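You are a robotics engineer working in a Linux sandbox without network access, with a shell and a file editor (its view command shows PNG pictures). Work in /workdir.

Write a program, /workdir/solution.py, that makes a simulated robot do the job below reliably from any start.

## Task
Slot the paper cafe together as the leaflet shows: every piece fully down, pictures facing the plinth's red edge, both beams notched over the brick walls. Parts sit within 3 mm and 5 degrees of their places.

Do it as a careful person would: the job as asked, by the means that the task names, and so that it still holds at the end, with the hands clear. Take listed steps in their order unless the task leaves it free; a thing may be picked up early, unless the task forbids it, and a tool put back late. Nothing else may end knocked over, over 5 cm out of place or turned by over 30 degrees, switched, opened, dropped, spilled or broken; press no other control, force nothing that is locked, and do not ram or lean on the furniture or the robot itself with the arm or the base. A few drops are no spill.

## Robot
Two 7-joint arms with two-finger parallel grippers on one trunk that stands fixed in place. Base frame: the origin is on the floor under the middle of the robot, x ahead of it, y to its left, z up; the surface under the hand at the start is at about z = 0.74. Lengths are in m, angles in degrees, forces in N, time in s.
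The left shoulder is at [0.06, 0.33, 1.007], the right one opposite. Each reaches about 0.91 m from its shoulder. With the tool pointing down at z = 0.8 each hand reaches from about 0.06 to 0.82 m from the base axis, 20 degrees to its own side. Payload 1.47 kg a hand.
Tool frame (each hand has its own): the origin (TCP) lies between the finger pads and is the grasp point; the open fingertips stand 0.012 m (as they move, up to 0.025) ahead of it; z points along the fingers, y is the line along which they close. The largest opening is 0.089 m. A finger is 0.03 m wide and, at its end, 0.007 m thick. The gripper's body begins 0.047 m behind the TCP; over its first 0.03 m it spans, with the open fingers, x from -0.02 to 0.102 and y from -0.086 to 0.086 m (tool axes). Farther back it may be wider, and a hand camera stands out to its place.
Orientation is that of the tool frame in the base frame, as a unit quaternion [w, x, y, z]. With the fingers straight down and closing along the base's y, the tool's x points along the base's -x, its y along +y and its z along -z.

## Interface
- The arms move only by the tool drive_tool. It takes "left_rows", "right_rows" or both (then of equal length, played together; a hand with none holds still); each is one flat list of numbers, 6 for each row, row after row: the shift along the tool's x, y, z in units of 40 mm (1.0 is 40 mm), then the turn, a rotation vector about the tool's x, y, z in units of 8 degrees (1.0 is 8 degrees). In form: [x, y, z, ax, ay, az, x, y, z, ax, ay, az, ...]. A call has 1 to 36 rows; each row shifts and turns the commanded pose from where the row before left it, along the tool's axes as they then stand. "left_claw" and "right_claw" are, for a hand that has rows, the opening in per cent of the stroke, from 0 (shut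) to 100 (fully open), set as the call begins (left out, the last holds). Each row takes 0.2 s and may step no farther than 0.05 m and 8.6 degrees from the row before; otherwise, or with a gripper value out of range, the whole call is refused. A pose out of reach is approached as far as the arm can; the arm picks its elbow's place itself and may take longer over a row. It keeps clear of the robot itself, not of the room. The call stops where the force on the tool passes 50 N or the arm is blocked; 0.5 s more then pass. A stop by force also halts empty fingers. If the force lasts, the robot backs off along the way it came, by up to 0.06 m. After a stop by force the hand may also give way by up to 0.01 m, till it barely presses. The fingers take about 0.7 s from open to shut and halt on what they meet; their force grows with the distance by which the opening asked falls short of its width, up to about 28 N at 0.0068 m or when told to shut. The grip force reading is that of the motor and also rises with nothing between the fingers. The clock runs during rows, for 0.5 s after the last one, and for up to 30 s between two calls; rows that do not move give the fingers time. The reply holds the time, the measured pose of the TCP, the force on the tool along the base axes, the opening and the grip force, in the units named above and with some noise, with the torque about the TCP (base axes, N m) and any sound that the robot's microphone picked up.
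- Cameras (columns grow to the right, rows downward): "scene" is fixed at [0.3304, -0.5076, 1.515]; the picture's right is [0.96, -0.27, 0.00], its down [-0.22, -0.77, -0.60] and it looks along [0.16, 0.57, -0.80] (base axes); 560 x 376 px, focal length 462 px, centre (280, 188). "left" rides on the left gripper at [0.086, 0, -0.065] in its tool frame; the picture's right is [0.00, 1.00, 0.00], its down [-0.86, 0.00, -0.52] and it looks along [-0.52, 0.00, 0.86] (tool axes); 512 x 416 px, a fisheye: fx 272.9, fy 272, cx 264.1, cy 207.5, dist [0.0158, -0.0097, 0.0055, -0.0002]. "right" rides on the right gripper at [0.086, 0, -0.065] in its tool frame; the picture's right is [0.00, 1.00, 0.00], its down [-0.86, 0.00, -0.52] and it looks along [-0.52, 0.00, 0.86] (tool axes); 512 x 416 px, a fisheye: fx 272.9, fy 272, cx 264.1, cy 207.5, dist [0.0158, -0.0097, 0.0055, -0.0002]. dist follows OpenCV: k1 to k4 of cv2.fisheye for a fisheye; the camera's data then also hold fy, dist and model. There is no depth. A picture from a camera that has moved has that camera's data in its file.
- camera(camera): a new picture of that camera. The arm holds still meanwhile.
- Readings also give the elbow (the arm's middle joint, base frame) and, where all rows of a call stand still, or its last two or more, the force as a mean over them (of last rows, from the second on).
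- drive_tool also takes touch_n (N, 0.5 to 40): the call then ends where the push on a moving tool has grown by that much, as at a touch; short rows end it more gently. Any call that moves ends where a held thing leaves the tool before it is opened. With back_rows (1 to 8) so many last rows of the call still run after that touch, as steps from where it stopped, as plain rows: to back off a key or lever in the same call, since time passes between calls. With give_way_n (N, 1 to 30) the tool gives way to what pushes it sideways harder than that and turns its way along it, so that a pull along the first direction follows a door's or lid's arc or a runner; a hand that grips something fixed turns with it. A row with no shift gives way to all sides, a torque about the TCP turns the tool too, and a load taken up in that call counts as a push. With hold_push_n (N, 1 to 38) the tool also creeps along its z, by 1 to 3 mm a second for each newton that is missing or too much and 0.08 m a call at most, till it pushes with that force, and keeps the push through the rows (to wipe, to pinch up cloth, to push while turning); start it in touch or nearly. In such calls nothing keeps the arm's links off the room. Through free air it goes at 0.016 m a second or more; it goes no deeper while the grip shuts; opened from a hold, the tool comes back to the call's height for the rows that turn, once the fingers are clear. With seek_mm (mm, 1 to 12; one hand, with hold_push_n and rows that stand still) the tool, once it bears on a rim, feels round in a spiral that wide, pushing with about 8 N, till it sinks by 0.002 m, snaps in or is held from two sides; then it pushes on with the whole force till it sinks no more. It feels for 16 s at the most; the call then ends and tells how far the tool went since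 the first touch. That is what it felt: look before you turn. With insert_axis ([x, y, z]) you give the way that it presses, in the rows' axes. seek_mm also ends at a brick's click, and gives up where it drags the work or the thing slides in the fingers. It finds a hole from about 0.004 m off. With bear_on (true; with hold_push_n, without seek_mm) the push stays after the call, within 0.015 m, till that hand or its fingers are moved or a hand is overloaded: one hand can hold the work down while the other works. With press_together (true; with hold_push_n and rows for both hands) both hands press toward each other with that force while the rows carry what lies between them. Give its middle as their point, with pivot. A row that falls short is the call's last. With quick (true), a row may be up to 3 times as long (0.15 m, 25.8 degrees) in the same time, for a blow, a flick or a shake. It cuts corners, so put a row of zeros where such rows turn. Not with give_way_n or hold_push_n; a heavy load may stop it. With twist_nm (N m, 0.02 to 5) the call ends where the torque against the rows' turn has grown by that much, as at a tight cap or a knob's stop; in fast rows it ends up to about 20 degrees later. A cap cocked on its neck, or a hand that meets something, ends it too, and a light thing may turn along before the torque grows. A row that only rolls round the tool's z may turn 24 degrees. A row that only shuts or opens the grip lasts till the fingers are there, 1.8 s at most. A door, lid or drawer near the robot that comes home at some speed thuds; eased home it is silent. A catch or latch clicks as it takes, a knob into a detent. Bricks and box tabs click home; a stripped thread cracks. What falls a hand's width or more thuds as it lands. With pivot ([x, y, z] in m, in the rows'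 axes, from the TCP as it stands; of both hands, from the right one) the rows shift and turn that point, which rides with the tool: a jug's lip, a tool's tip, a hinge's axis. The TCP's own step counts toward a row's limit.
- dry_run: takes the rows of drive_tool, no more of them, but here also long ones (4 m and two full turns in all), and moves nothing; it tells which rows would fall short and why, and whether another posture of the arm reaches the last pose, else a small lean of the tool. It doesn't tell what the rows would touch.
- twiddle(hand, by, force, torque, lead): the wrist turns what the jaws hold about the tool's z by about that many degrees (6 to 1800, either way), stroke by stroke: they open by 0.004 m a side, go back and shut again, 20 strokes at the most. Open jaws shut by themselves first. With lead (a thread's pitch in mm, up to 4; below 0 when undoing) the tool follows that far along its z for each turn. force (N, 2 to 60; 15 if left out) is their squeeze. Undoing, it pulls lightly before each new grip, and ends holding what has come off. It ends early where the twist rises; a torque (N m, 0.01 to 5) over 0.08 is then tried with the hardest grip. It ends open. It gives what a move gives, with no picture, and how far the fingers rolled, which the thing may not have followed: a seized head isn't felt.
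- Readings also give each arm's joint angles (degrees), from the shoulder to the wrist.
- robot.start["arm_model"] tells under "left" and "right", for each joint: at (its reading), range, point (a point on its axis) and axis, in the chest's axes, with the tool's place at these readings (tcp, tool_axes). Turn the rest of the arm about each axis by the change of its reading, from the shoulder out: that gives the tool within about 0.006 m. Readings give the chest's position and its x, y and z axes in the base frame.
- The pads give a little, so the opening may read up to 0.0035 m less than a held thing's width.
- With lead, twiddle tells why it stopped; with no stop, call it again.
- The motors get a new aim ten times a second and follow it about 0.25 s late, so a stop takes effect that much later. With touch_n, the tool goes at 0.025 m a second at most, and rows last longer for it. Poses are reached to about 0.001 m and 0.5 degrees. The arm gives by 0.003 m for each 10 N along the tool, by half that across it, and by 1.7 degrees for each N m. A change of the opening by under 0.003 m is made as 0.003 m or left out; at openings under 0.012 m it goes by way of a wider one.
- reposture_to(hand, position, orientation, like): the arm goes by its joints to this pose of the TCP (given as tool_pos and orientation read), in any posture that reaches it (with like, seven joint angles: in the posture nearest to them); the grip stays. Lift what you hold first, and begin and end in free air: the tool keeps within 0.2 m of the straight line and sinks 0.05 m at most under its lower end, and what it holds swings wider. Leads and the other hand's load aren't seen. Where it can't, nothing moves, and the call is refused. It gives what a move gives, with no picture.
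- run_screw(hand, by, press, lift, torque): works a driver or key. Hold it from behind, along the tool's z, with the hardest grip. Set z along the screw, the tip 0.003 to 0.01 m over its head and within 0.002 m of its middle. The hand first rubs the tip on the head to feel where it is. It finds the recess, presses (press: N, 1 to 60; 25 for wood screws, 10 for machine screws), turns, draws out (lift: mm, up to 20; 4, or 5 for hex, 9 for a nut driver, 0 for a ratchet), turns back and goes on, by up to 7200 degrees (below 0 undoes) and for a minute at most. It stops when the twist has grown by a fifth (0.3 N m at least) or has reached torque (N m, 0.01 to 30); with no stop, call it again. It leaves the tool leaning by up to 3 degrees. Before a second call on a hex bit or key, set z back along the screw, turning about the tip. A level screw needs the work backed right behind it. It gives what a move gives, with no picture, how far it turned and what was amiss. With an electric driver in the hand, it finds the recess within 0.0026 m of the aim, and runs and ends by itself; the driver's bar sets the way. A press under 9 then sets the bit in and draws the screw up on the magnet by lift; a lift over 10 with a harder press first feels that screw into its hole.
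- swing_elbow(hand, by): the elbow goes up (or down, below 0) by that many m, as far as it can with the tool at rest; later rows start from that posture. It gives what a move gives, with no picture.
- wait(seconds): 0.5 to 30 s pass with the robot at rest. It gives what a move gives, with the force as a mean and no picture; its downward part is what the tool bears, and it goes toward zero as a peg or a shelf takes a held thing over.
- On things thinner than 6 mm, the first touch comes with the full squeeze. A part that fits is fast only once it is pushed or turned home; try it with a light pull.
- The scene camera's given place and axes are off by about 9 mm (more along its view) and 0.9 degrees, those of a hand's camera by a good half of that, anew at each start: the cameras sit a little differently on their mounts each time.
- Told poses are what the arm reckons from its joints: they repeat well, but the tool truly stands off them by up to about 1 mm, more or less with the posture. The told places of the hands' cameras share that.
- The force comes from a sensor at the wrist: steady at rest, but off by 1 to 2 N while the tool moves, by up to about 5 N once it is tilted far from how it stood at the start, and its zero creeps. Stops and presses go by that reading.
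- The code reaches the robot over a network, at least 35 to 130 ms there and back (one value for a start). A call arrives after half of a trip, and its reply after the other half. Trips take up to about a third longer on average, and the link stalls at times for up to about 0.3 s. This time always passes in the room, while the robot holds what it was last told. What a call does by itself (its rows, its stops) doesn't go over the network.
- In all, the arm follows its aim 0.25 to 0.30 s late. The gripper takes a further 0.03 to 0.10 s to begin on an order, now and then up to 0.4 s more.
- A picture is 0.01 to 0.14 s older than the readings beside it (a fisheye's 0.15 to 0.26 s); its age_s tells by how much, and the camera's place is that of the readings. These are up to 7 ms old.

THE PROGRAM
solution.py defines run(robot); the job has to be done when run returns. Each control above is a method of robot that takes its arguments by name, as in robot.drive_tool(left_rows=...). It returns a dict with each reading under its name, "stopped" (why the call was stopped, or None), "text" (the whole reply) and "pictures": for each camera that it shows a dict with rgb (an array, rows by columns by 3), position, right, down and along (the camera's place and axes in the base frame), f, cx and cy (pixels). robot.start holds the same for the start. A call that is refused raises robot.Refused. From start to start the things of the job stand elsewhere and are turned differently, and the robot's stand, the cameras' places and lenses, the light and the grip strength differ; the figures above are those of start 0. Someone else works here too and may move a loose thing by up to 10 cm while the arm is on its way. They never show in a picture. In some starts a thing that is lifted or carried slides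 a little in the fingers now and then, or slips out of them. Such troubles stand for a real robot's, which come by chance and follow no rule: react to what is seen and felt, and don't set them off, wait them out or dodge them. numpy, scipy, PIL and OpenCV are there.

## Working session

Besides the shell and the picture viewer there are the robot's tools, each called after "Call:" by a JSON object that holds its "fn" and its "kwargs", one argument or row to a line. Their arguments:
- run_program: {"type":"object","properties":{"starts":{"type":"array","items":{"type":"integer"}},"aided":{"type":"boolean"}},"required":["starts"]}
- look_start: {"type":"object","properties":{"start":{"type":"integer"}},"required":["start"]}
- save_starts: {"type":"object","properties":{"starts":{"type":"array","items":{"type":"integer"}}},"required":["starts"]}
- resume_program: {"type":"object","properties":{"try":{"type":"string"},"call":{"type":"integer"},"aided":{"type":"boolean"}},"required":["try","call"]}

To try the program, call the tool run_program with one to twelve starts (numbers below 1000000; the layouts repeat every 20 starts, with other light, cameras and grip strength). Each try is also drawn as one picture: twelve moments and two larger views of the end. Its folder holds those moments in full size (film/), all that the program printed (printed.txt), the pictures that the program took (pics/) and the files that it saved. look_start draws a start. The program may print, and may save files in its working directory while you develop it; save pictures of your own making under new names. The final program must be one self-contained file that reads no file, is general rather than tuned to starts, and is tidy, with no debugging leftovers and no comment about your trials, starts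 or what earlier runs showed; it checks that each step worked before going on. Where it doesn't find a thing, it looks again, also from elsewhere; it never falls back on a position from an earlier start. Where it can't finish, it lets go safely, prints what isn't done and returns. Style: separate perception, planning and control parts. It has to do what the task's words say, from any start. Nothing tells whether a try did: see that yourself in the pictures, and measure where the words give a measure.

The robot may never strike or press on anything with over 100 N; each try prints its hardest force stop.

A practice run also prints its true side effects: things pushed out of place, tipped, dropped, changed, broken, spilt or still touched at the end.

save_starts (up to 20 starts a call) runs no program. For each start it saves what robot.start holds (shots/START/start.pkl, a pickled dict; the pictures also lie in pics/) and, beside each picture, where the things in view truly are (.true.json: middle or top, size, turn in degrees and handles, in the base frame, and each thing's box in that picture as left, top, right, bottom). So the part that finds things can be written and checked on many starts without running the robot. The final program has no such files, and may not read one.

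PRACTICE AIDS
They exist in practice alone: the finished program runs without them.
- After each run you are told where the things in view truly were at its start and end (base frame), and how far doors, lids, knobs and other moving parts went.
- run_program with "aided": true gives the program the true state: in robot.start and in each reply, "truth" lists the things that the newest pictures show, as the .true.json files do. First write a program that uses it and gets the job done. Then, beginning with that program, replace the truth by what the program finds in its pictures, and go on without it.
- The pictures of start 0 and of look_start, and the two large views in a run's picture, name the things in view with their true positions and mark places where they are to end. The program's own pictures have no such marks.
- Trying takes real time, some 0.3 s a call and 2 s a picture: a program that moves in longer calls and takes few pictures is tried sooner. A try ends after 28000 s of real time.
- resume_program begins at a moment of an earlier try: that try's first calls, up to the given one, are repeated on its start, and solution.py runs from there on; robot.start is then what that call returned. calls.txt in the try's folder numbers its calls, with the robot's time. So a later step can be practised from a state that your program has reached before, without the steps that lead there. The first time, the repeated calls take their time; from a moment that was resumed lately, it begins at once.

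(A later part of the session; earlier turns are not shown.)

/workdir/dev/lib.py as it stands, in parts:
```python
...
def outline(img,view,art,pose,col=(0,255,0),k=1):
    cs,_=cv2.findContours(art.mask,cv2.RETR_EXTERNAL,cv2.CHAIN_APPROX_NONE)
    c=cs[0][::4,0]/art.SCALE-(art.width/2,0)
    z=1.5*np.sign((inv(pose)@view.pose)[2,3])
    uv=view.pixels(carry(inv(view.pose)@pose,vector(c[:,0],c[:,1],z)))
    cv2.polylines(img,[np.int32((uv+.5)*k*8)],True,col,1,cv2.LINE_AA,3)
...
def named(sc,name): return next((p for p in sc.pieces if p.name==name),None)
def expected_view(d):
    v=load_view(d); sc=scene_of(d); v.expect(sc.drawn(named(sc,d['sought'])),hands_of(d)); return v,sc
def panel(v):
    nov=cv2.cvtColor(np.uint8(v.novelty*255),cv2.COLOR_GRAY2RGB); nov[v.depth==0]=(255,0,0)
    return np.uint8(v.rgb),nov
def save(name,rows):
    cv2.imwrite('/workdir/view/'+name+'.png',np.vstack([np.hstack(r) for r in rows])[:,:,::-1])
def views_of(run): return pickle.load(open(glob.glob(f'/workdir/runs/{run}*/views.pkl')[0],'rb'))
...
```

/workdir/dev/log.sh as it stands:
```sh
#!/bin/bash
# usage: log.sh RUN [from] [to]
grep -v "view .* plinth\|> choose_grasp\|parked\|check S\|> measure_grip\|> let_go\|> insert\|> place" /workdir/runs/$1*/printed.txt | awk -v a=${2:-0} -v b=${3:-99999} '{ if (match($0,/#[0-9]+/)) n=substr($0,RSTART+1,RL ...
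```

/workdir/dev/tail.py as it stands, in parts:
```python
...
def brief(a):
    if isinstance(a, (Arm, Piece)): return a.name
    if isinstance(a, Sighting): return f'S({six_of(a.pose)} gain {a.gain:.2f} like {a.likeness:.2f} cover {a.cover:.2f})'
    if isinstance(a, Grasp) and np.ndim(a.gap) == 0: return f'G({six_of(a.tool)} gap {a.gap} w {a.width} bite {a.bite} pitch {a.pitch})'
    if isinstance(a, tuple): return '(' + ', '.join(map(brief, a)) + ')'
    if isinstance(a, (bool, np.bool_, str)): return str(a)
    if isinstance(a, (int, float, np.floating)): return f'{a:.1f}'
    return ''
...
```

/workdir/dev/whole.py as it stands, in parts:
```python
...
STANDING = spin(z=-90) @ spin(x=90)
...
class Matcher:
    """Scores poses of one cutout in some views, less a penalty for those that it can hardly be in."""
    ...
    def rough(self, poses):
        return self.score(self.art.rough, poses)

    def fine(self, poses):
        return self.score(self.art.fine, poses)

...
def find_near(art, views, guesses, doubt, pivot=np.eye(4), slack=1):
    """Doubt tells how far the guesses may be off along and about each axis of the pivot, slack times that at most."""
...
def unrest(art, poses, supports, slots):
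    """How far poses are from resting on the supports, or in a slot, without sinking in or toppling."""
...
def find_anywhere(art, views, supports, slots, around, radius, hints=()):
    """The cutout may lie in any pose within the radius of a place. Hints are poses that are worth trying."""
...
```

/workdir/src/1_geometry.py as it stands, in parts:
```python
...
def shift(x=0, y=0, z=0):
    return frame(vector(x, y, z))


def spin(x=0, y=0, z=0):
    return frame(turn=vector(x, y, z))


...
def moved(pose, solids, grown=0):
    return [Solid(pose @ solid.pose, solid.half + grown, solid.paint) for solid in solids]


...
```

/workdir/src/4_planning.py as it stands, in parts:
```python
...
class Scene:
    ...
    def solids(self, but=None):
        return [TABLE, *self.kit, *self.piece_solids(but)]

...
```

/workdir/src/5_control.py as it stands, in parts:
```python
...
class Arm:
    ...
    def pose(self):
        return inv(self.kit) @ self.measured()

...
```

```bash
cd /workdir; cat > dev/brief.sh <<'E'
#!/bin/bash
# usage: brief.sh RUN from to  (short log)
/workdir/dev/log.sh $1 $2 $3 | grep -v " near S\|> unfold\|> fetch\|^  \|^ *File\|^ *\^\|^ *~" | sed 's/^ *[0-9.]* #/#/; s/ centre / /; s/cpu [0-9.]*//; s/stopped in row //; s/G(\[[^]]*\]/G(/; s/anywhere S(\[[^]]*\]/any/; s/\. \]/]/g; s/\. / /g; s/\.\]/]/g' | cut -c1-135
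E
chmod +x dev/brief.sh; dev/brief.sh 020 68 420 | head -150
```

```text
#68 < choose_grasp (right, G( gap 18 w 3 bite 37 pitch 0)) 
#73 = espresso machine [ 30.1 -174.8 19.9] yaw -90.0 tilt 1.2 TRUE [ 30 -175 20] yaw -90.0 tilt 0
#73 < choose_grasp (right, G( gap 18 w 3 bite 37 pitch 0)) 
#77  right stop: - F [0.3 0.1 0.2] gap 18.3 
#79  right stop: - F [-2.1 0.3 0.3] gap 2.8 
#80  right stop: 6 (right hand): the held thing left the tool; the comma F [0.2 0 0.1] gap 0.0 [210.6 38.6 4.3 0.2 0.1 -0.3] 
espresso machine: it slipped out of the fingers
#80 > search espresso machine
#93 any gain 0.38 like 0.77 cover 1.06)
#99 any gain 0.98 like 0.87 cover 3.04)
#99 = espresso machine [ 28.7 -175 20.1] yaw -88.2 tilt 3.2 TRUE [ 30 -175 20] yaw -90.0 tilt 2
#99 < choose_grasp (right, G( gap 18 w 3 bite 37 pitch 0)) 
#102 = espresso machine [ 28.8 -175.6 20.1] yaw -88.2 tilt 2.6 TRUE [ 30 -175 20] yaw -90.0 tilt 2
#102 < choose_grasp (right, G( gap 18 w 3 bite 37 pitch 0)) 
#105  right stop: - F [0.3 0.3 0.4] gap 18.3 
#107  right stop: - F [1.2 0.4 0.3] gap 3.1 
#109 DROP espresso machine [ 35.8 -58.6 32.2 69.3 -69 -69.4]
#111  right stop: - F [0.6 0.5 0.6] gap 0.0 
espresso machine: dropped on purpose
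#111 > search espresso machine
#124 any gain 0.16 like 0.83 cover 0.95)
#130 any gain 0.95 like 0.89 cover 2.88)
#130 = espresso machine [ 38.4 -17.1 24.6] yaw -76.4 tilt 73.8 TRUE [ 39 -17 25] yaw -73.0 tilt 74
#130 < choose_grasp (left, G( gap 18 w 3 bite 33 pitch 0)) 
#135  left stop: - F [-0.2 -0.1 -0.2] gap 18.0 
#137  left stop: - F [ 0.4 -0.3 -0.2] gap 3.1 
#144 = espresso machine [35.9 56.6 51.2] yaw -90.2 tilt 16.4 TRUE [35 57 52] yaw -90.0 tilt 15
#144 grip [15.5 88.9 0.2 89.6 -9.7 -9.7]
#145  left stop: touch@11 F [0.5 0.1 0.2] gap 3.1 [ 0.6 9 -0.5 0.3 0 0.5] 
#147  left stop: touch@14 F [0.3 0 0.5] gap 3.1 [ 0.1 0.8 0.2 -0.1 -0 -0.2] 
#147 < insert True 
#152 = espresso machine [36 36.1 24] yaw -90.0 tilt 0.0 TRUE [35 36 25] yaw -90.0 tilt 2
#152 < choose_grasp (right, G( gap 18 w 3 bite 37 pitch 0)) 
dresser: it is no longer where it stood
#162 > search dresser
#175 any gain 0.35 like 0.79 cover 0.94)
#182 any gain 1.18 like 0.85 cover 2.63)
#182 = dresser [ 29.7 -318.6 11.3] yaw 27.3 tilt 90.3 TRUE [ 31 -319 10] yaw 90.0 tilt 90
#182 < choose_grasp (right, G( gap 18 w 3 bite 37 pitch 0)) 
#185  right stop: - F [0.3 0 0.5] gap 17.7 
#187  right stop: - F [ 1.2 -0.3 0.3] gap 2.8 
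#190 DROP dresser [ 35.6 -34.2 32.6 69.1 -69.2 -69.3]
#192  right stop: - F [-0.2 -0.1 -0.1] gap 0.0 
dresser: dropped on purpose
#192 > search dresser
#205 any gain 0.35 like 0.79 cover 1.11)
#211 any gain 1.29 like 0.90 cover 3.26)
#211 = dresser [ 36.4 -28.9 31.3] yaw -89.6 tilt 23.6 TRUE [ 36 -29 32] yaw -90.0 tilt 24
#211 < choose_grasp (right, G( gap 18 w 3 bite 37 pitch 0)) 
#214  right stop: - F [0.2 0.1 0.2] gap 17.7 
#215  right stop: - F [ 0.1 -0.1 0.2] gap 2.8 
#223 = dresser [ 36.3 -33.7 71.6] yaw -89.9 tilt 0.2 TRUE [ 36 -33 72] yaw -90.0 tilt 0
#223 grip [ 4.5 67.4 -0.1 89.8 -7.8 -7.8]
#224  right stop: touch@20 F [0.1 0.2 0.8] gap 2.8 [-0.4 0.6 -0.3 0.2 -0.2 -0.1] 
#224 < insert True 
#227 = dresser [ 37 -34.1 27.5] yaw -90.0 tilt 1.4 TRUE [ 36 -33 28] yaw -90.0 tilt 0
#227 < choose_grasp (left, G( gap 18 w 3 bite 25 pitch 0)) 
pot plant: it is no longer where it stood
#237 > search pot plant
#250 any gain 0.05 like 0.63 cover 0.51)
#256 any gain 0.59 like 0.75 cover 2.14)
#256 = pot plant [ 30.6 125 -1.5] yaw -121.5 tilt 86.2 TRUE [ 30 124 -2] yaw -90.0 tilt 86
#256 < choose_grasp (left, G( gap 18 w 3 bite 13.0 pitch 0)) 
#260  left stop: - F [-0.6 -0.2 0.2] gap 18.3 
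#262  left stop: - F [-0.8 -0.3 0.3] gap 3.1 
#263 > hand_over left
#271 = pot plant [-49.3 -84.8 78.8] yaw -93.0 tilt 44.0 TRUE [-48 -86 79] yaw -93.0 tilt 44
#271 grip [-25 27.6 -0.2 -69.2 69.7 -69.4]
#274  right stop: - F [0.8 0 0.3] gap 23.6 
#275  right stop: - F [2 0 0.4] gap 2.8 
#280 DROP pot plant [-37.6 -59.8 49.4 96.4 -52.1 -96.3]
#282  right stop: - F [0.6 0.4 0.2] gap 0.0 
pot plant: dropped on purpose
#282 > search pot plant
#295 any gain 0.66 like 0.90 cover 1.68)
#301 any gain 1.80 like 0.92 cover 3.84)
#301 = pot plant [-25.6 -99.6 0.1] yaw 179.0 tilt 98.4 TRUE [ -25 -100 0] yaw 179.0 tilt 98
#301 < choose_grasp (left, G( gap 26 w 14 bite 4.0 pitch 0)) 
#306 > feel_down left G( gap 26 w 14 bite 4.0 pitch 0)
#307  left stop: touch@13 F [-1.1 -0.3 0.9] gap 26.0 
#307 < feel_down True 
#308  left stop: - F [-0.7 -0.5 0.6] gap 13.9 
#309 > hand_over left
#310 dry: right hand would fall short: row 5, 6, 7, 8 (row 5: the arm would meet the other arm; short by 0.026 m and 14.0 degrees; no c
#311 dry: right hand would fall short: row 3, 4, 5, 6 (row 3: the arm would meet the other arm; short by 0.079 m and 32.0 degrees; no c
#312 dry: right hand would fall short: row 5, 6, 7 (row 5: the arm would meet the other arm; short by 0.043 m and 21.0 degrees; no clea
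#319 = pot plant [-35.8 24.7 115] yaw 173.2 tilt 70.7 TRUE [-36 23 117] yaw 175.0 tilt 66
#319 grip [ 1.1 -6.3 20.8 -123.8 -126.3 -4.1]
pot plant: the other hand cannot get at it
#319 > hand_over left
#328 = pot plant [ -4.9 -7.6 106.7] yaw 176.3 tilt 67.8 TRUE [ -5 -8 106] yaw 177.0 tilt 68
#328 grip [ 0.8 -6.6 21.5 -126.7 -124.5 3.1]
pot plant: the other hand cannot get at it
#328 > hand_over left
#337 = pot plant [-40.9 -52.3 125.4] yaw 169.9 tilt 44.9 TRUE [-40 -53 127] yaw 169.0 tilt 44
#337 grip [ -0.4 -6.1 22.2 -127.3 -126 -0.7]
pot plant: the other hand cannot get at it
#337 > hand_over left
#346 = pot plant [-63.4 -50.6 116.9] yaw -176.1 tilt 27.6 TRUE [-63 -51 118] yaw -178.0 tilt 27
#346 grip [ -0.3 -6.4 22.3 127.7 126.6 1.2]
pot plant: the other hand cannot get at it
#346 > hand_over left
#355 = pot plant [-33.7 59.8 129.3] yaw -158.7 tilt 46.4 TRUE [-34 59 129] yaw -158.0 tilt 47
#355 grip [ 0.8 -5.7 22.2 -126.9 -126.4 2.5]
pot plant: the other hand cannot get at it
#355 > hand_over left
#359 dry: left hand would fall short: row 4 (row 4: the arm would meet the robot's body; short by 0.0 m and 3.0 degrees; another postur
#360 dry: left hand would fall short: row 4 (row 4: the arm would meet the robot's body; short by 0.002 m and 5.0 degrees; another post
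#366 = pot plant [ -11.8 -122.1 87.7] yaw -114.3 tilt 47.8 TRUE [ -11 -123 88] yaw -114.0 tilt 49
#366 grip [ 0.6 -5.5 22.9 127.8 126.6 -2]
pot plant: the other hand cannot get at it
#366 > hand_over left
#375 = pot plant [-59.6 -65 111.4] yaw -116.1 tilt 35.8 TRUE [-60 -66 113] yaw -116.0 tilt 35
#375 grip [ 0.4 -5.7 22.6 -126.6 -126.5 -0.1]
pot plant: the other hand cannot get at it
#375 > hand_over left
#384 = pot plant [-31.3 53.2 138.5] yaw 171.6 tilt 58.6 TRUE [-31 52 138] yaw 172.0 tilt 60
#384 grip [ 0.5 -5.4 22.9 -127.5 -126.7 3.5]
pot plant: the other hand cannot get at it
#384 > hand_over left
#393 = pot plant [-35.4 16.9 138] yaw 174.4 tilt 46.6 TRUE [-35 16 139] yaw 174.0 tilt 47
#393 grip [ 0 -5.4 22.9 -127.6 -126.6 1.1]
pot plant: the other hand cannot get at it
#393 > set_down left
#396  left stop: touch@6 F [-0.9 -0.5 1] gap 13.9 [-345.1 12.1 14.1 -34.1 -89.2 -39.4] 
#398 < choose_grasp (left, G( gap 18 w 3 bite 21 pitch 0)) 
#403 = counter [ 30.2 254.2 13.4] yaw -90.0 tilt 0.4 TRUE [ 29 255 14] yaw -90.0 tilt 0
#403 < choose_grasp (left, G( gap 18 w 3 bite 21 pitch 0)) 
#406  left stop: - F [-0.7 -0.4 0] gap 18.0 
#407  left stop: - F [-1.1 -0.5 0.2] gap 2.8 
#409 DROP counter [ 8.9 19.7 31.2 69.3 -69.3 -69.2]
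#411  left stop: - F [-0.3 -0.3 -0.1] gap 0.0 
counter: dropped on purpose
#411 > search counter
```

View /workdir/runs/020_start2/film.png

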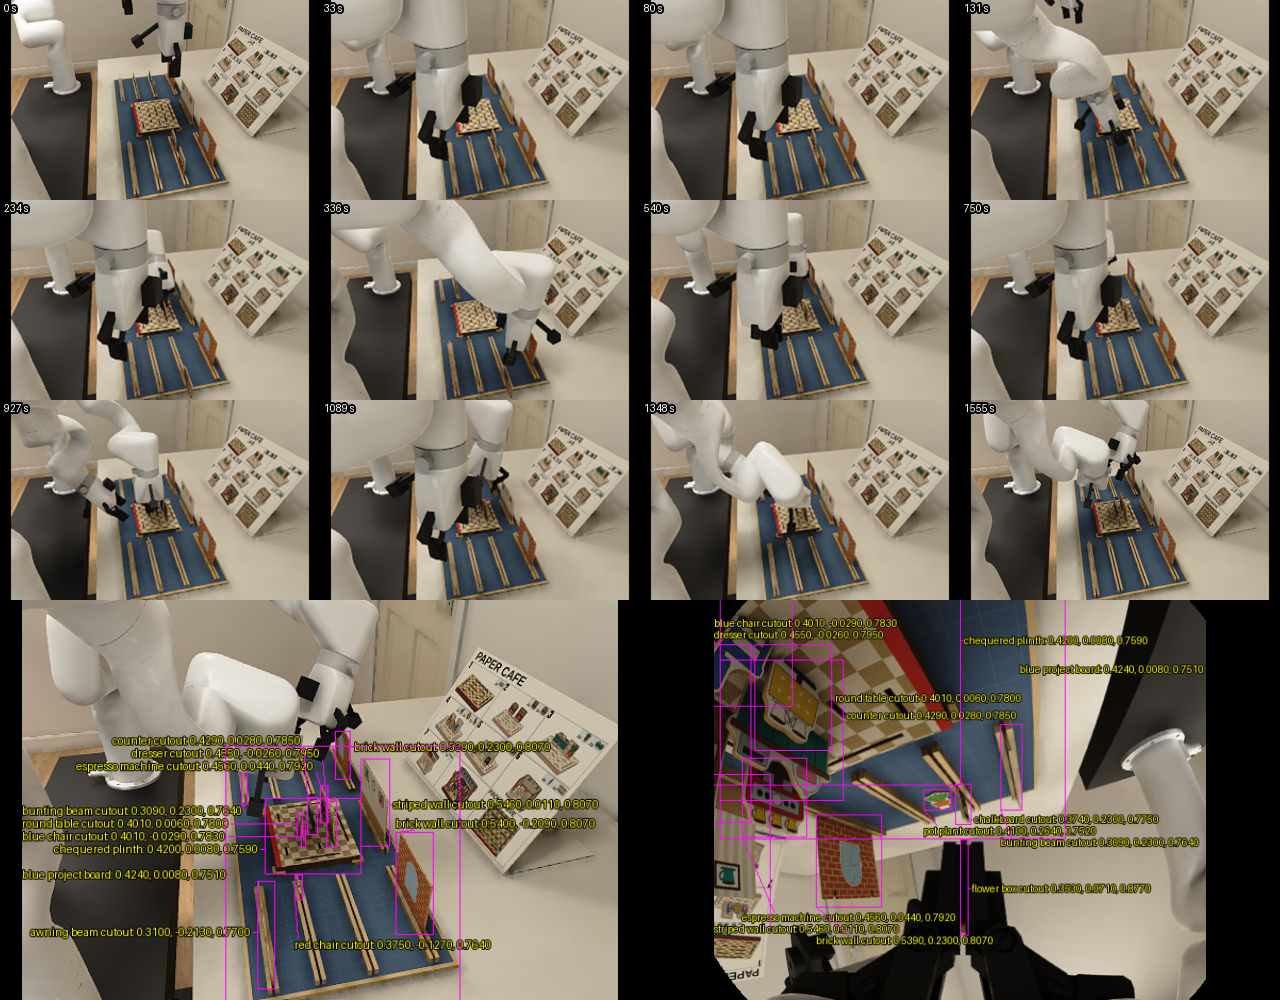

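```bash
cd /workdir/dev; cat > t1.py <<'E'
"""usage: t1.py RUN  - prints when the truth of things changed"""
from lib import *
V=views_of(sys.argv[1]); last={}; held=set()
for d in V:
    if not d['truth']: continue
    for t in d['truth']:
        n=t['name']; c=np.array(t['centre'])*1000
        if 'brick' in n or (len(sys.argv)>2 and not any(k in n for k in sys.argv[2:])): continue
        if n in last and norm(c-last[n][1])>4: print(f"{n[:12]} {last[n][0]}->{d['call']} {last[n][1].round()} -> {c.round()} tilt {t['tilt']} sought {d['sought']} {d['arm']}")
        last[n]=(d['call'],c)
E
python t1.py 020 dresser plant red flower board chalk | grep -v "sought pot plant right" | head -30; ./brief.sh 020 420 770 | grep -v "dry:" | head -90
```

```text
dresser cuto 102->115 [ 451. -255.  790.] -> [ 451. -311.  777.] tilt 90 sought espresso machine right
pot plant cu 102->115 [450. 170. 783.] -> [450. 132. 765.] tilt 86 sought espresso machine right
red chair cu 102->115 [ 376. -155.  778.] -> [ 376. -120.  764.] tilt 90 sought espresso machine right
flower box c 102->115 [ 376. -260.  771.] -> [ 376. -293.  770.] tilt 90 sought espresso machine right
dresser cuto 182->196 [ 451. -311.  777.] -> [456. -21. 799.] tilt 24 sought dresser right
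dresser cuto 211->219 [456. -21. 799.] -> [456. -25. 839.] tilt 0 sought None right
dresser cuto 223->227 [456. -25. 839.] -> [456. -25. 795.] tilt 0 sought dresser left
pot plant cu 256->267 [450. 132. 765.] -> [371. -77. 846.] tilt 44 sought None left
pot plant cu 301->316 [394. -91. 767.] -> [384.  33. 884.] tilt 66 sought None left
pot plant cu 319->325 [384.  32. 884.] -> [415.   1. 873.] tilt 68 sought None left
pot plant cu 328->334 [415.   1. 873.] -> [380. -44. 893.] tilt 44 sought None left
pot plant cu 337->343 [380. -44. 894.] -> [357. -42. 884.] tilt 27 sought None left
pot plant cu 346->352 [357. -42. 885.] -> [386.  68. 896.] tilt 47 sought None left
pot plant cu 355->363 [386.  68. 896.] -> [ 409. -114.  855.] tilt 49 sought None left
pot plant cu 366->372 [ 409. -114.  855.] -> [360. -56. 880.] tilt 35 sought None left
pot plant cu 375->381 [360. -57. 880.] -> [389.  61. 905.] tilt 60 sought None left
pot plant cu 384->390 [389.  61. 905.] -> [385.  26. 906.] tilt 47 sought None left
pot plant cu 393->403 [385.  25. 906.] -> [410. 265. 752.] tilt 90 sought counter left
flower box c 556->566 [ 376. -293.  770.] -> [365. 127. 854.] tilt 127 sought None right
flower box c 576->585 [365. 127. 854.] -> [331.  19. 836.] tilt 129 sought None right
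flower box c 595->601 [332.  19. 836.] -> [377. -33. 866.] tilt 137 sought None right
flower box c 610->616 [377. -33. 866.] -> [440. -54. 883.] tilt 143 sought None right
flower box c 626->632 [440. -54. 883.] -> [425.  26. 919.] tilt 143 sought None right
flower box c 642->648 [425.  26. 919.] -> [419. -44. 884.] tilt 141 sought None right
flower box c 657->664 [419. -44. 884.] -> [373. -57. 843.] tilt 136 sought None right
flower box c 674->681 [373. -57. 843.] -> [491.  11. 919.] tilt 139 sought None right
flower box c 692->698 [491.  11. 919.] -> [404.  52. 885.] tilt 142 sought None right
flower box c 707->713 [404.  52. 885.] -> [515. -80. 894.] tilt 141 sought None right
flower box c 722->729 [514. -80. 894.] -> [508.  52. 923.] tilt 141 sought None right
flower box c 738->744 [509.  52. 923.] -> [335. -19. 854.] tilt 116 sought None right
#424 any gain 0.14 like 0.81 cover 0.78)
#430 any gain 0.43 like 0.78 cover 2.12)
#430 = counter [ 9.5 19.6 18.2] yaw -90.0 tilt 0.3 TRUE [ 9 20 18] yaw -90.0 tilt 0
#430 < choose_grasp (left, G( gap 18 w 3 bite 33 pitch 0)) 
#433 = blue chair [-44.5 160.3 11] yaw -90.0 tilt 0.4 TRUE [-46 160 11] yaw -90.0 tilt 0
#433 < choose_grasp (left, G( gap 18 w 3 bite 33 pitch 0)) 
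#436  left stop: - F [-0.6 -0.3 0.1] gap 18.0 
#437  left stop: - F [ 0.8 -0.5 0.1] gap 2.8 
#444 = blue chair [-19.9 -38.1 58.5] yaw -90.0 tilt 0.0 TRUE [-20 -38 58] yaw -90.0 tilt 0
#444 grip [ -0.1 44.6 -0 -0 127.3 -127.3]
#445  left stop: touch@20 F [-0.4 0 0.3] gap 2.8 [ 0.3 1.3 -0.3 0 -0 -0] 
#445 < insert True 
#448 = blue chair [-17.5 -36.7 15] yaw -90.0 tilt 3.2 TRUE [-19 -37 16] yaw -90.0 tilt 0
#448 < choose_grasp (left, G( gap 18 w 3 bite 29 pitch 0)) 
#453 = round table [-44.4 290.1 8.7] yaw -90.0 tilt 0.1 TRUE [-47 289 9] yaw -90.0 tilt 0
#453 < choose_grasp (left, G( gap 18 w 3 bite 29 pitch 0)) 
#456  left stop: - F [-0.4 -0.2 0.1] gap 18.0 
#457  left stop: - F [-1.4 -0.3 0.4] gap 2.8 
#464 = round table [-18.6 -1.1 56.4] yaw -89.8 tilt 0.3 TRUE [-18 -1 56] yaw -89.0 tilt 0
#464 grip [-0.1 43.7 -0.1 90 0.2 0.2]
#465  left stop: touch@20 F [-0.9 -0.2 1] gap 2.8 [-0 1 -0.3 0.2 0.2 -0.1] 
#465 < insert True 
#470 = round table [-17.6 -2.2 12.7] yaw -90.0 tilt 3.2 TRUE [-19 -3 13] yaw -90.0 tilt 0
#470 < choose_grasp (right, G( gap 18 w 3 bite 33 pitch 0)) 
red chair: it is no longer where it stood
#480 > search red chair
#494 any gain 0.02 like 0.28 cover 0.55)
#500 any gain 0.27 like 0.27 cover 2.03)
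#513 any gain 0.12 like 0.34 cover 0.92)
#519 any gain 0.47 like 0.49 cover 1.87)
#535 any gain -0.01 like 0.39 cover 0.30)
#550 any gain 0.08 like 0.42 cover 0.75)
#556 any gain 0.48 like 0.59 cover 1.36)
#556 = red chair [ -47.7 -294.8 9.4] yaw 44.0 tilt 92.8 TRUE [ -45 -135 -3] yaw -90.0 tilt 90
#556 < choose_grasp (right, G( gap 18 w 3 bite 21.0 pitch 0)) 
#559  right stop: - F [-0.2 0.6 0] gap 18.3 
#561  right stop: - F [0.5 0.8 0.3] gap 3.1 
#562 > hand_over right
red chair: it cannot be made out in the hand
#576 > hand_over right
red chair: it cannot be made out in the hand
#595 > hand_over right
red chair: it cannot be made out in the hand
#610 > hand_over right
red chair: it cannot be made out in the hand
#626 > hand_over right
red chair: it cannot be made out in the hand
#642 > hand_over right
red chair: it cannot be made out in the hand
#657 > hand_over right
red chair: it cannot be made out in the hand
#674 > hand_over right
red chair: it cannot be made out in the hand
#692 > hand_over right
red chair: it cannot be made out in the hand
#707 > hand_over right
red chair: it cannot be made out in the hand
#722 > hand_over right
red chair: it cannot be made out in the hand
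#738 > hand_over right
red chair: it cannot be made out in the hand
#754 > hand_over right
Traceback (most recent call last):
RuntimeError: too many calls

 calls 769 attempts [7, 7, 16, 3, 2, 2, 16, 0, 0, 0, 0, 0, 0, 0]
```

```bash
cd /workdir; grep -n "#10[2-9] \|#11[0-5] " runs/020*/printed.txt | sed 's/  */ /g' | cut -c1-170; sed -n '103,112p' runs/020*/calls.txt; cat > solution.py <<'E'
import numpy as np
def run(robot):
    def show(tag):
        T=robot.camera(camera='scene')['truth']; T=T['things'] if isinstance(T,dict) else T
        print(tag,[(t['name'][:7],np.round(np.array(t['centre'])*1000).astype(int).tolist(),t['tilt']) for t in T if any(k in t['name'] for k in ('espr','dress','plant','red ch','project'))])
    print(robot.start['right_orientation'], robot.start['right_tool_pos'])
    show('start')
    r=robot.drive_tool(right_rows=[0,0,-0.21,0,0,0]*5+[0]*6); print(r['text'][:400]); show('lifted')
    r=robot.wait(seconds=2); show('waited')
E
```

```text
29: 152.0 #102 view right plinth [0.6, -0.3, -0.2, -0.1, -0.0, 0.0] misfit 0.01
30: 152.0 #102 near S([ 30.3 -175.2 -15.8 72.4 -69.5 -67.2] gain 0.40 like 0.88 cover 0.90)
31: 152.0 #102 = espresso machine centre [ 28.8 -175.6 20.1] yaw -88.2 tilt 2.6 TRUE [ 30. -175. 20.] yaw -90.0 tilt 2
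32: 152.0 #102 > choose_grasp espresso machine
33: 152.0 #102 < choose_grasp (right, G([ 4.2 60.8 0. 89.8 -7.9 -7.9] gap 18 w 3 bite 37 pitch 0)) cpu 0.1
34: 162.7 #105 . right stop: - F [0.3 0.3 0.4] gap 18.3 
35: 165.5 #107 . right stop: - F [1.2 0.4 0.3] gap 3.1 
36: 167.4 #108 parked left [ 48. -60. -34. 140. -29. 94. -124.]
37: 169.9 #109 DROP espresso machine [ 35.8 -58.6 32.2 69.3 -69. -69.4]
38: 173.1 #111 . right stop: - F [0.6 0.5 0.6] gap 0.0 
40: 173.1 #111 > search espresso machine
41: 173.1 #111 parked left [ 48. -60. -34. 140. -29. 94. -124.]
42: 176.9 #115 view right plinth [0.2, -1.7, 0.1, -0.1, 0.1, -0.1] misfit 0.02
103 153.0 s dry_run
104 160.1 s drive_tool
105 162.7 s drive_tool
106 163.8 s drive_tool
107 165.5 s drive_tool
108 167.4 s drive_tool
109 169.9 s drive_tool
110 171.4 s drive_tool
111 173.1 s drive_tool
112 173.4 s dry_run
```

Call:
{"fn": "resume_program", "kwargs": {
  "try": "020_start2",
  "call": 107,
  "aided": true
}}

```text
start 2: the program ran to its end; ended at 170 s after 5 calls; force stops 0; side effects: none; picture: runs/021_start2/film.png
truly, at the start (base frame, m): espresso machine cutout middle [0.45, -0.165, 0.787], turned -90.0 degrees; dresser cutout middle [0.45, -0.255, 0.79], turned -90.0 degrees; counter cutout middle [0.45, 0.265, 0.781], turned -90.0 degrees; pot plant cutout middle [0.45, 0.17, 0.783], turned -90.0 degrees; red chair cutout middle [0.375, -0.155, 0.778], turned -90.0 degrees; round table cutout middle [0.375, 0.3, 0.776], turned -90.0 degrees; blue chair cutout middle [0.375, 0.17, 0.778], turned -90.0 degrees; flower box cutout middle [0.375, -0.26, 0.771], turned -90.0 degrees; chalkboard cutout middle [0.375, 0.232, 0.775], turned -90.0 degrees; striped wall cutout middle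 [0.547, 0.01, 0.807], turned -90.0 degrees; brick wall cutout middle [0.54, 0.232, 0.807], turned -90.0 degrees; brick wall cutout middle [0.54, -0.212, 0.807], turned -90.0 degrees; bunting beam cutout middle [0.31, 0.232, 0.764], turned -90.0 degrees; awning beam cutout middle [0.31, -0.212, 0.77], turned -90.0 degrees; chequered plinth middle [0.42, 0.01, 0.759], turned -90.0 degrees; blue project board middle [0.425, 0.01, 0.751], turned -90.0 degrees
truly, at the end (base frame, m): espresso machine cutout middle [0.444, -0.273, 0.776], turned 178.0 degrees; dresser cutout middle [0.452, -0.255, 0.79], turned -90.0 degrees; counter cutout middle [0.45, 0.265, 0.781], turned -90.0 degrees; pot plant cutout middle [0.45, 0.17, 0.783], turned -90.0 degrees; red chair cutout middle [0.376, -0.155, 0.778], turned -90.0 degrees; round table cutout middle [0.375, 0.3, 0.776], turned -90.0 degrees; blue chair cutout middle [0.375, 0.17, 0.778], turned -90.0 degrees; flower box cutout middle [0.376, -0.26, 0.771], turned -90.0 degrees; chalkboard cutout middle [0.375, 0.232, 0.775], turned -90.0 degrees; striped wall cutout middle [0.548, 0.01, 0.807], turned -90.0 degrees; brick wall cutout middle [0.54, 0.232, 0.807], turned -90.0 degrees; brick wall cutout middle [0.541, -0.212, 0.807], turned -90.0 degrees; bunting beam cutout middle [0.31, 0.232, 0.764], turned -90.0 degrees; awning beam cutout middle [0.311, -0.212, 0.77], turned -90.0 degrees; chequered plinth middle [0.42, 0.01, 0.759], turned -90.0 degrees; blue project board middle [0.426, 0.01, 0.751], turned -90.0 degrees
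[-0.062, 0.716, -0.692, -0.065] [0.4503, -0.1703, 0.8108]
start [('espress', [444, -273, 776], 90), ('dresser', [452, -255, 790], 2), ('pot pla', [450, 170, 783], 0), ('red cha', [376, -155, 778], 0), ('blue pr', [426, 10, 751], 0)]
t: 167.3
left_tool_pos: [0.3104, 0.3696, 1.0376]
left_orientation: [0.0, -0.257, 0.966, 0.002]
left_force: [0.0, -0.2, 0.0]
left_ft_torque: [0.02, -0.01, 0.0]
left_finger_gap: 0.0887
left_grasp_force: 0.1
left_joint angles: [47.5, -59.8, -33.8, 140.2, -28.9, 94.3, -123.6]
left_elbow: [-0.0751, 0.52, 1.1921]
right_tool_pos: [0.451, -0.1777, 0.8522]
right_orientation: [-0.062, 0.716, -0.692, -0.065]
lifted [('espress', [444, -273, 776], 90), ('dresser', [452, -255, 790], 2), ('pot pla', [450, 170, 783], 0), ('red cha', [376, -155, 778], 0), ('blue pr', [426, 10, 751], 0)]
waited [('espress', [444, -273, 776], 90), ('dresser', [452, -255, 790], 2), ('pot pla', [450, 170, 783], 0), ('red cha', [376, -155, 778], 0), ('blue pr', [426, 10, 751], 0)]
```

```bash
cd /workdir/dev; cat > e6.py <<'E'
from lib import *
from e1 import show
V=[d for d in views_of('020') if 480<d['call']<=500]
print([d['call'] for d in V])
EV=[expected_view(d) for d in V]; views=[e[0] for e in EV]; sc=EV[0][1]; p=named(sc,'red chair')
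for v in views: v.depth*=v.familiar
sup=moved(np.eye(4),sc.solids(),-0.3); slots=[e.slot for e in sc.pieces if e.art.tab]
m=Matcher(p.art,views[:4],lambda P:unrest(p.art,P,sup,slots),0)
best=None
for roll in (90,-90):
    g=shift(-45,-130,-3)@STANDING@spin(z=roll)@inv(p.art.centre)
    f=find_near(p.art,views[:4],g,(6,3,2,3,3,5),p.art.centre); print(roll,show(f,p.art),m.rough(f.pose[None]),m.fine(f.pose[None]),unrest(p.art,f.pose[None],sup,slots))
    if best is None or f.gain>best.gain: best=f
f=find_anywhere(p.art,views[:4],sup,slots,np.array([-45,-165,0.]),130); print(show(f,p.art),m.rough(f.pose[None]))
rows=[[],[]]
for v in views[:4]:
    a,b=panel(v); outline(a,v,p.art,best.pose); outline(a,v,p.art,f.pose,(255,0,255)); rows[0].append(a); rows[1].append(b)
save('a',rows)
E
python e6.py
```

```text
[484, 488, 491, 494, 497, 500]
90 c [ -45.51 -133.2    -0.55] yaw 139.9 tilt 92.0 gain 0.12 like 0.35 cov 0.79 False [0.] [-0.02] [0.]
-90 c [ -45.16 -133.18   -6.87] yaw -77.7 tilt 87.7 gain 0.06 like 0.21 cov 0.71 False [-0.39] [-0.4] [0.07]
c [ -47.5  -304.69   11.78] yaw 89.6 tilt 6.8 gain 0.02 like 0.28 cov 0.55 False [0.05]
```

View /workdir/view/a.png

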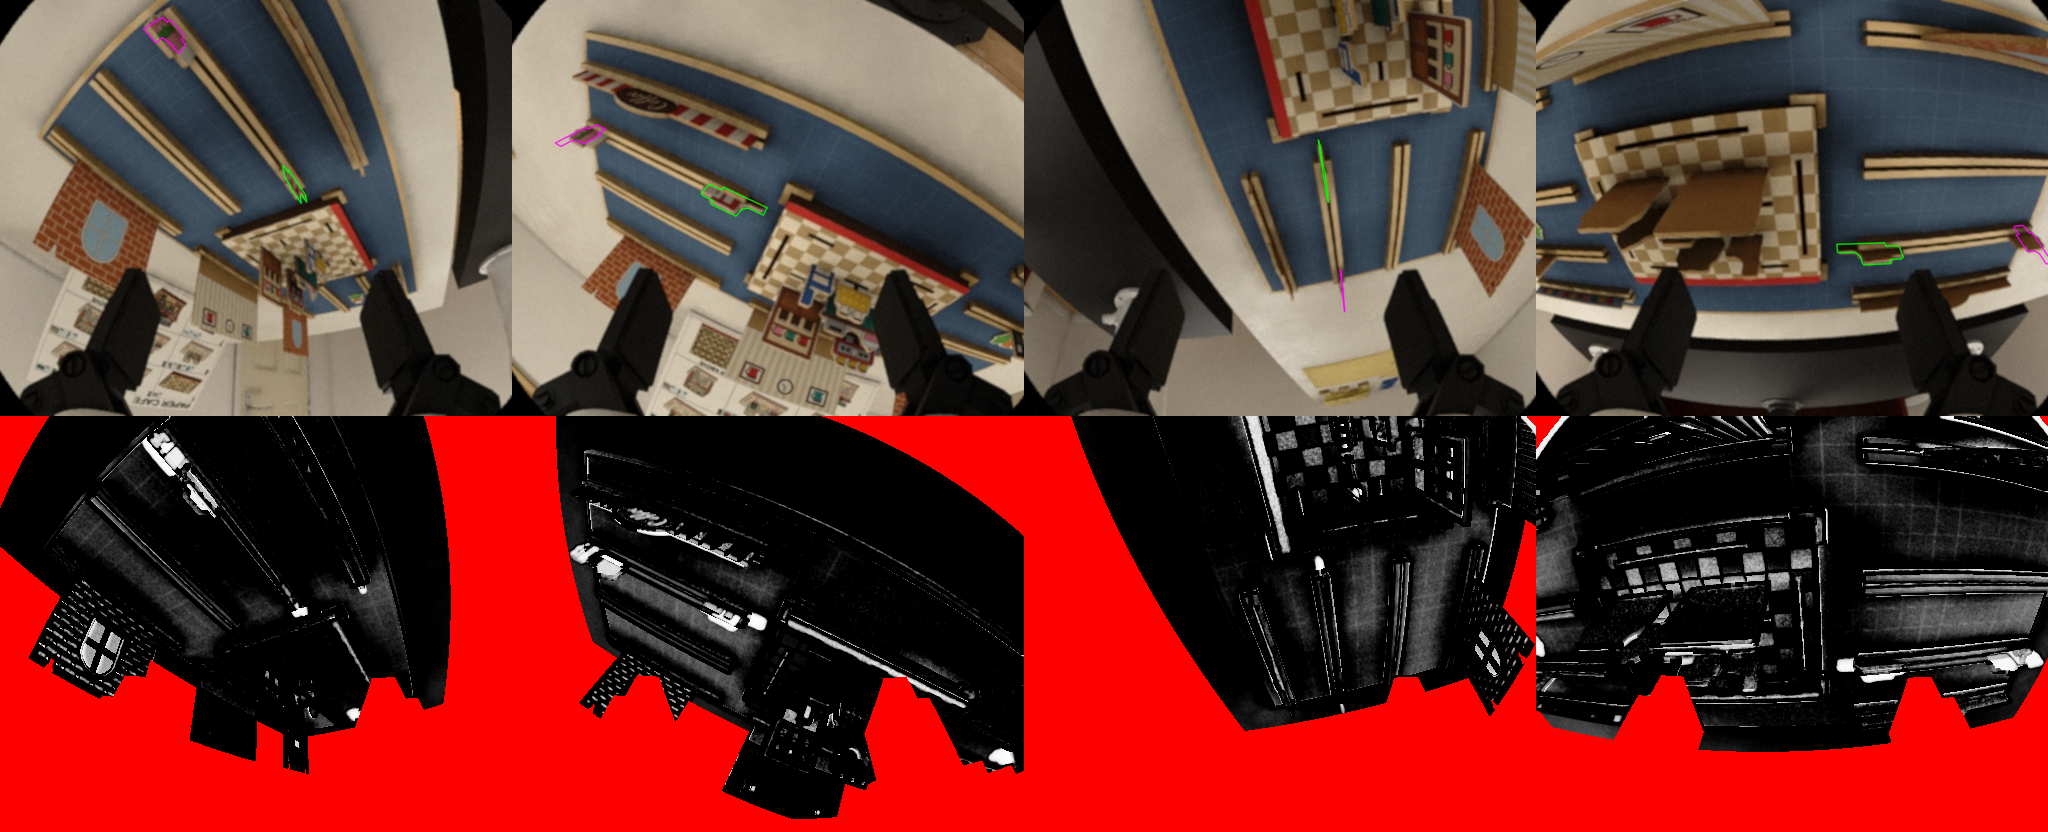

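```bash
cd /workdir/dev; cat > e6.py <<'E'
from lib import *
from e1 import show
from multiprocessing import Pool
ALL=views_of('020')
def job(a):
    name,lo,hi,around=a
    V=[d for d in ALL if lo<d['call']<=hi]
    EV=[expected_view(d) for d in V]; views=[e[0] for e in EV]; sc=EV[0][1]; p=named(sc,name)
    for v in views: v.depth*=v.familiar
    sup=moved(np.eye(4),sc.solids(p),-0.3); slots=[e.slot for e in sc.pieces if e.art.tab]
    f=find_anywhere(p.art,views,sup,slots,np.array(around,float),70); print(name,[d['call'] for d in V],show(f,p.art))
    out=[]
    for v in views[:2]:
        a,b=panel(v); outline(a,v,p.art,f.pose,(255,0,255)); out.append((a,b))
    return out
R=sum(Pool(2).map(job,[('red chair',470,480,(-45,-165,0)),('pot plant',227,237,(30,160,0)),('dresser',152,162,(30,-265,0))]),[])[:4]
save('a',[[r[0] for r in R],[r[1] for r in R]])
E
OMP_NUM_THREADS=1 python e6.py
```

```text
pot plant [233, 237] c [ 30.16 124.33  -2.25] yaw -85.3 tilt 85.1 gain 0.51 like 0.90 cov 1.22 True
dresser [159, 162] c [  30.44 -318.5    10.21] yaw 12.7 tilt 90.2 gain 0.39 like 0.87 cov 0.97 True
```

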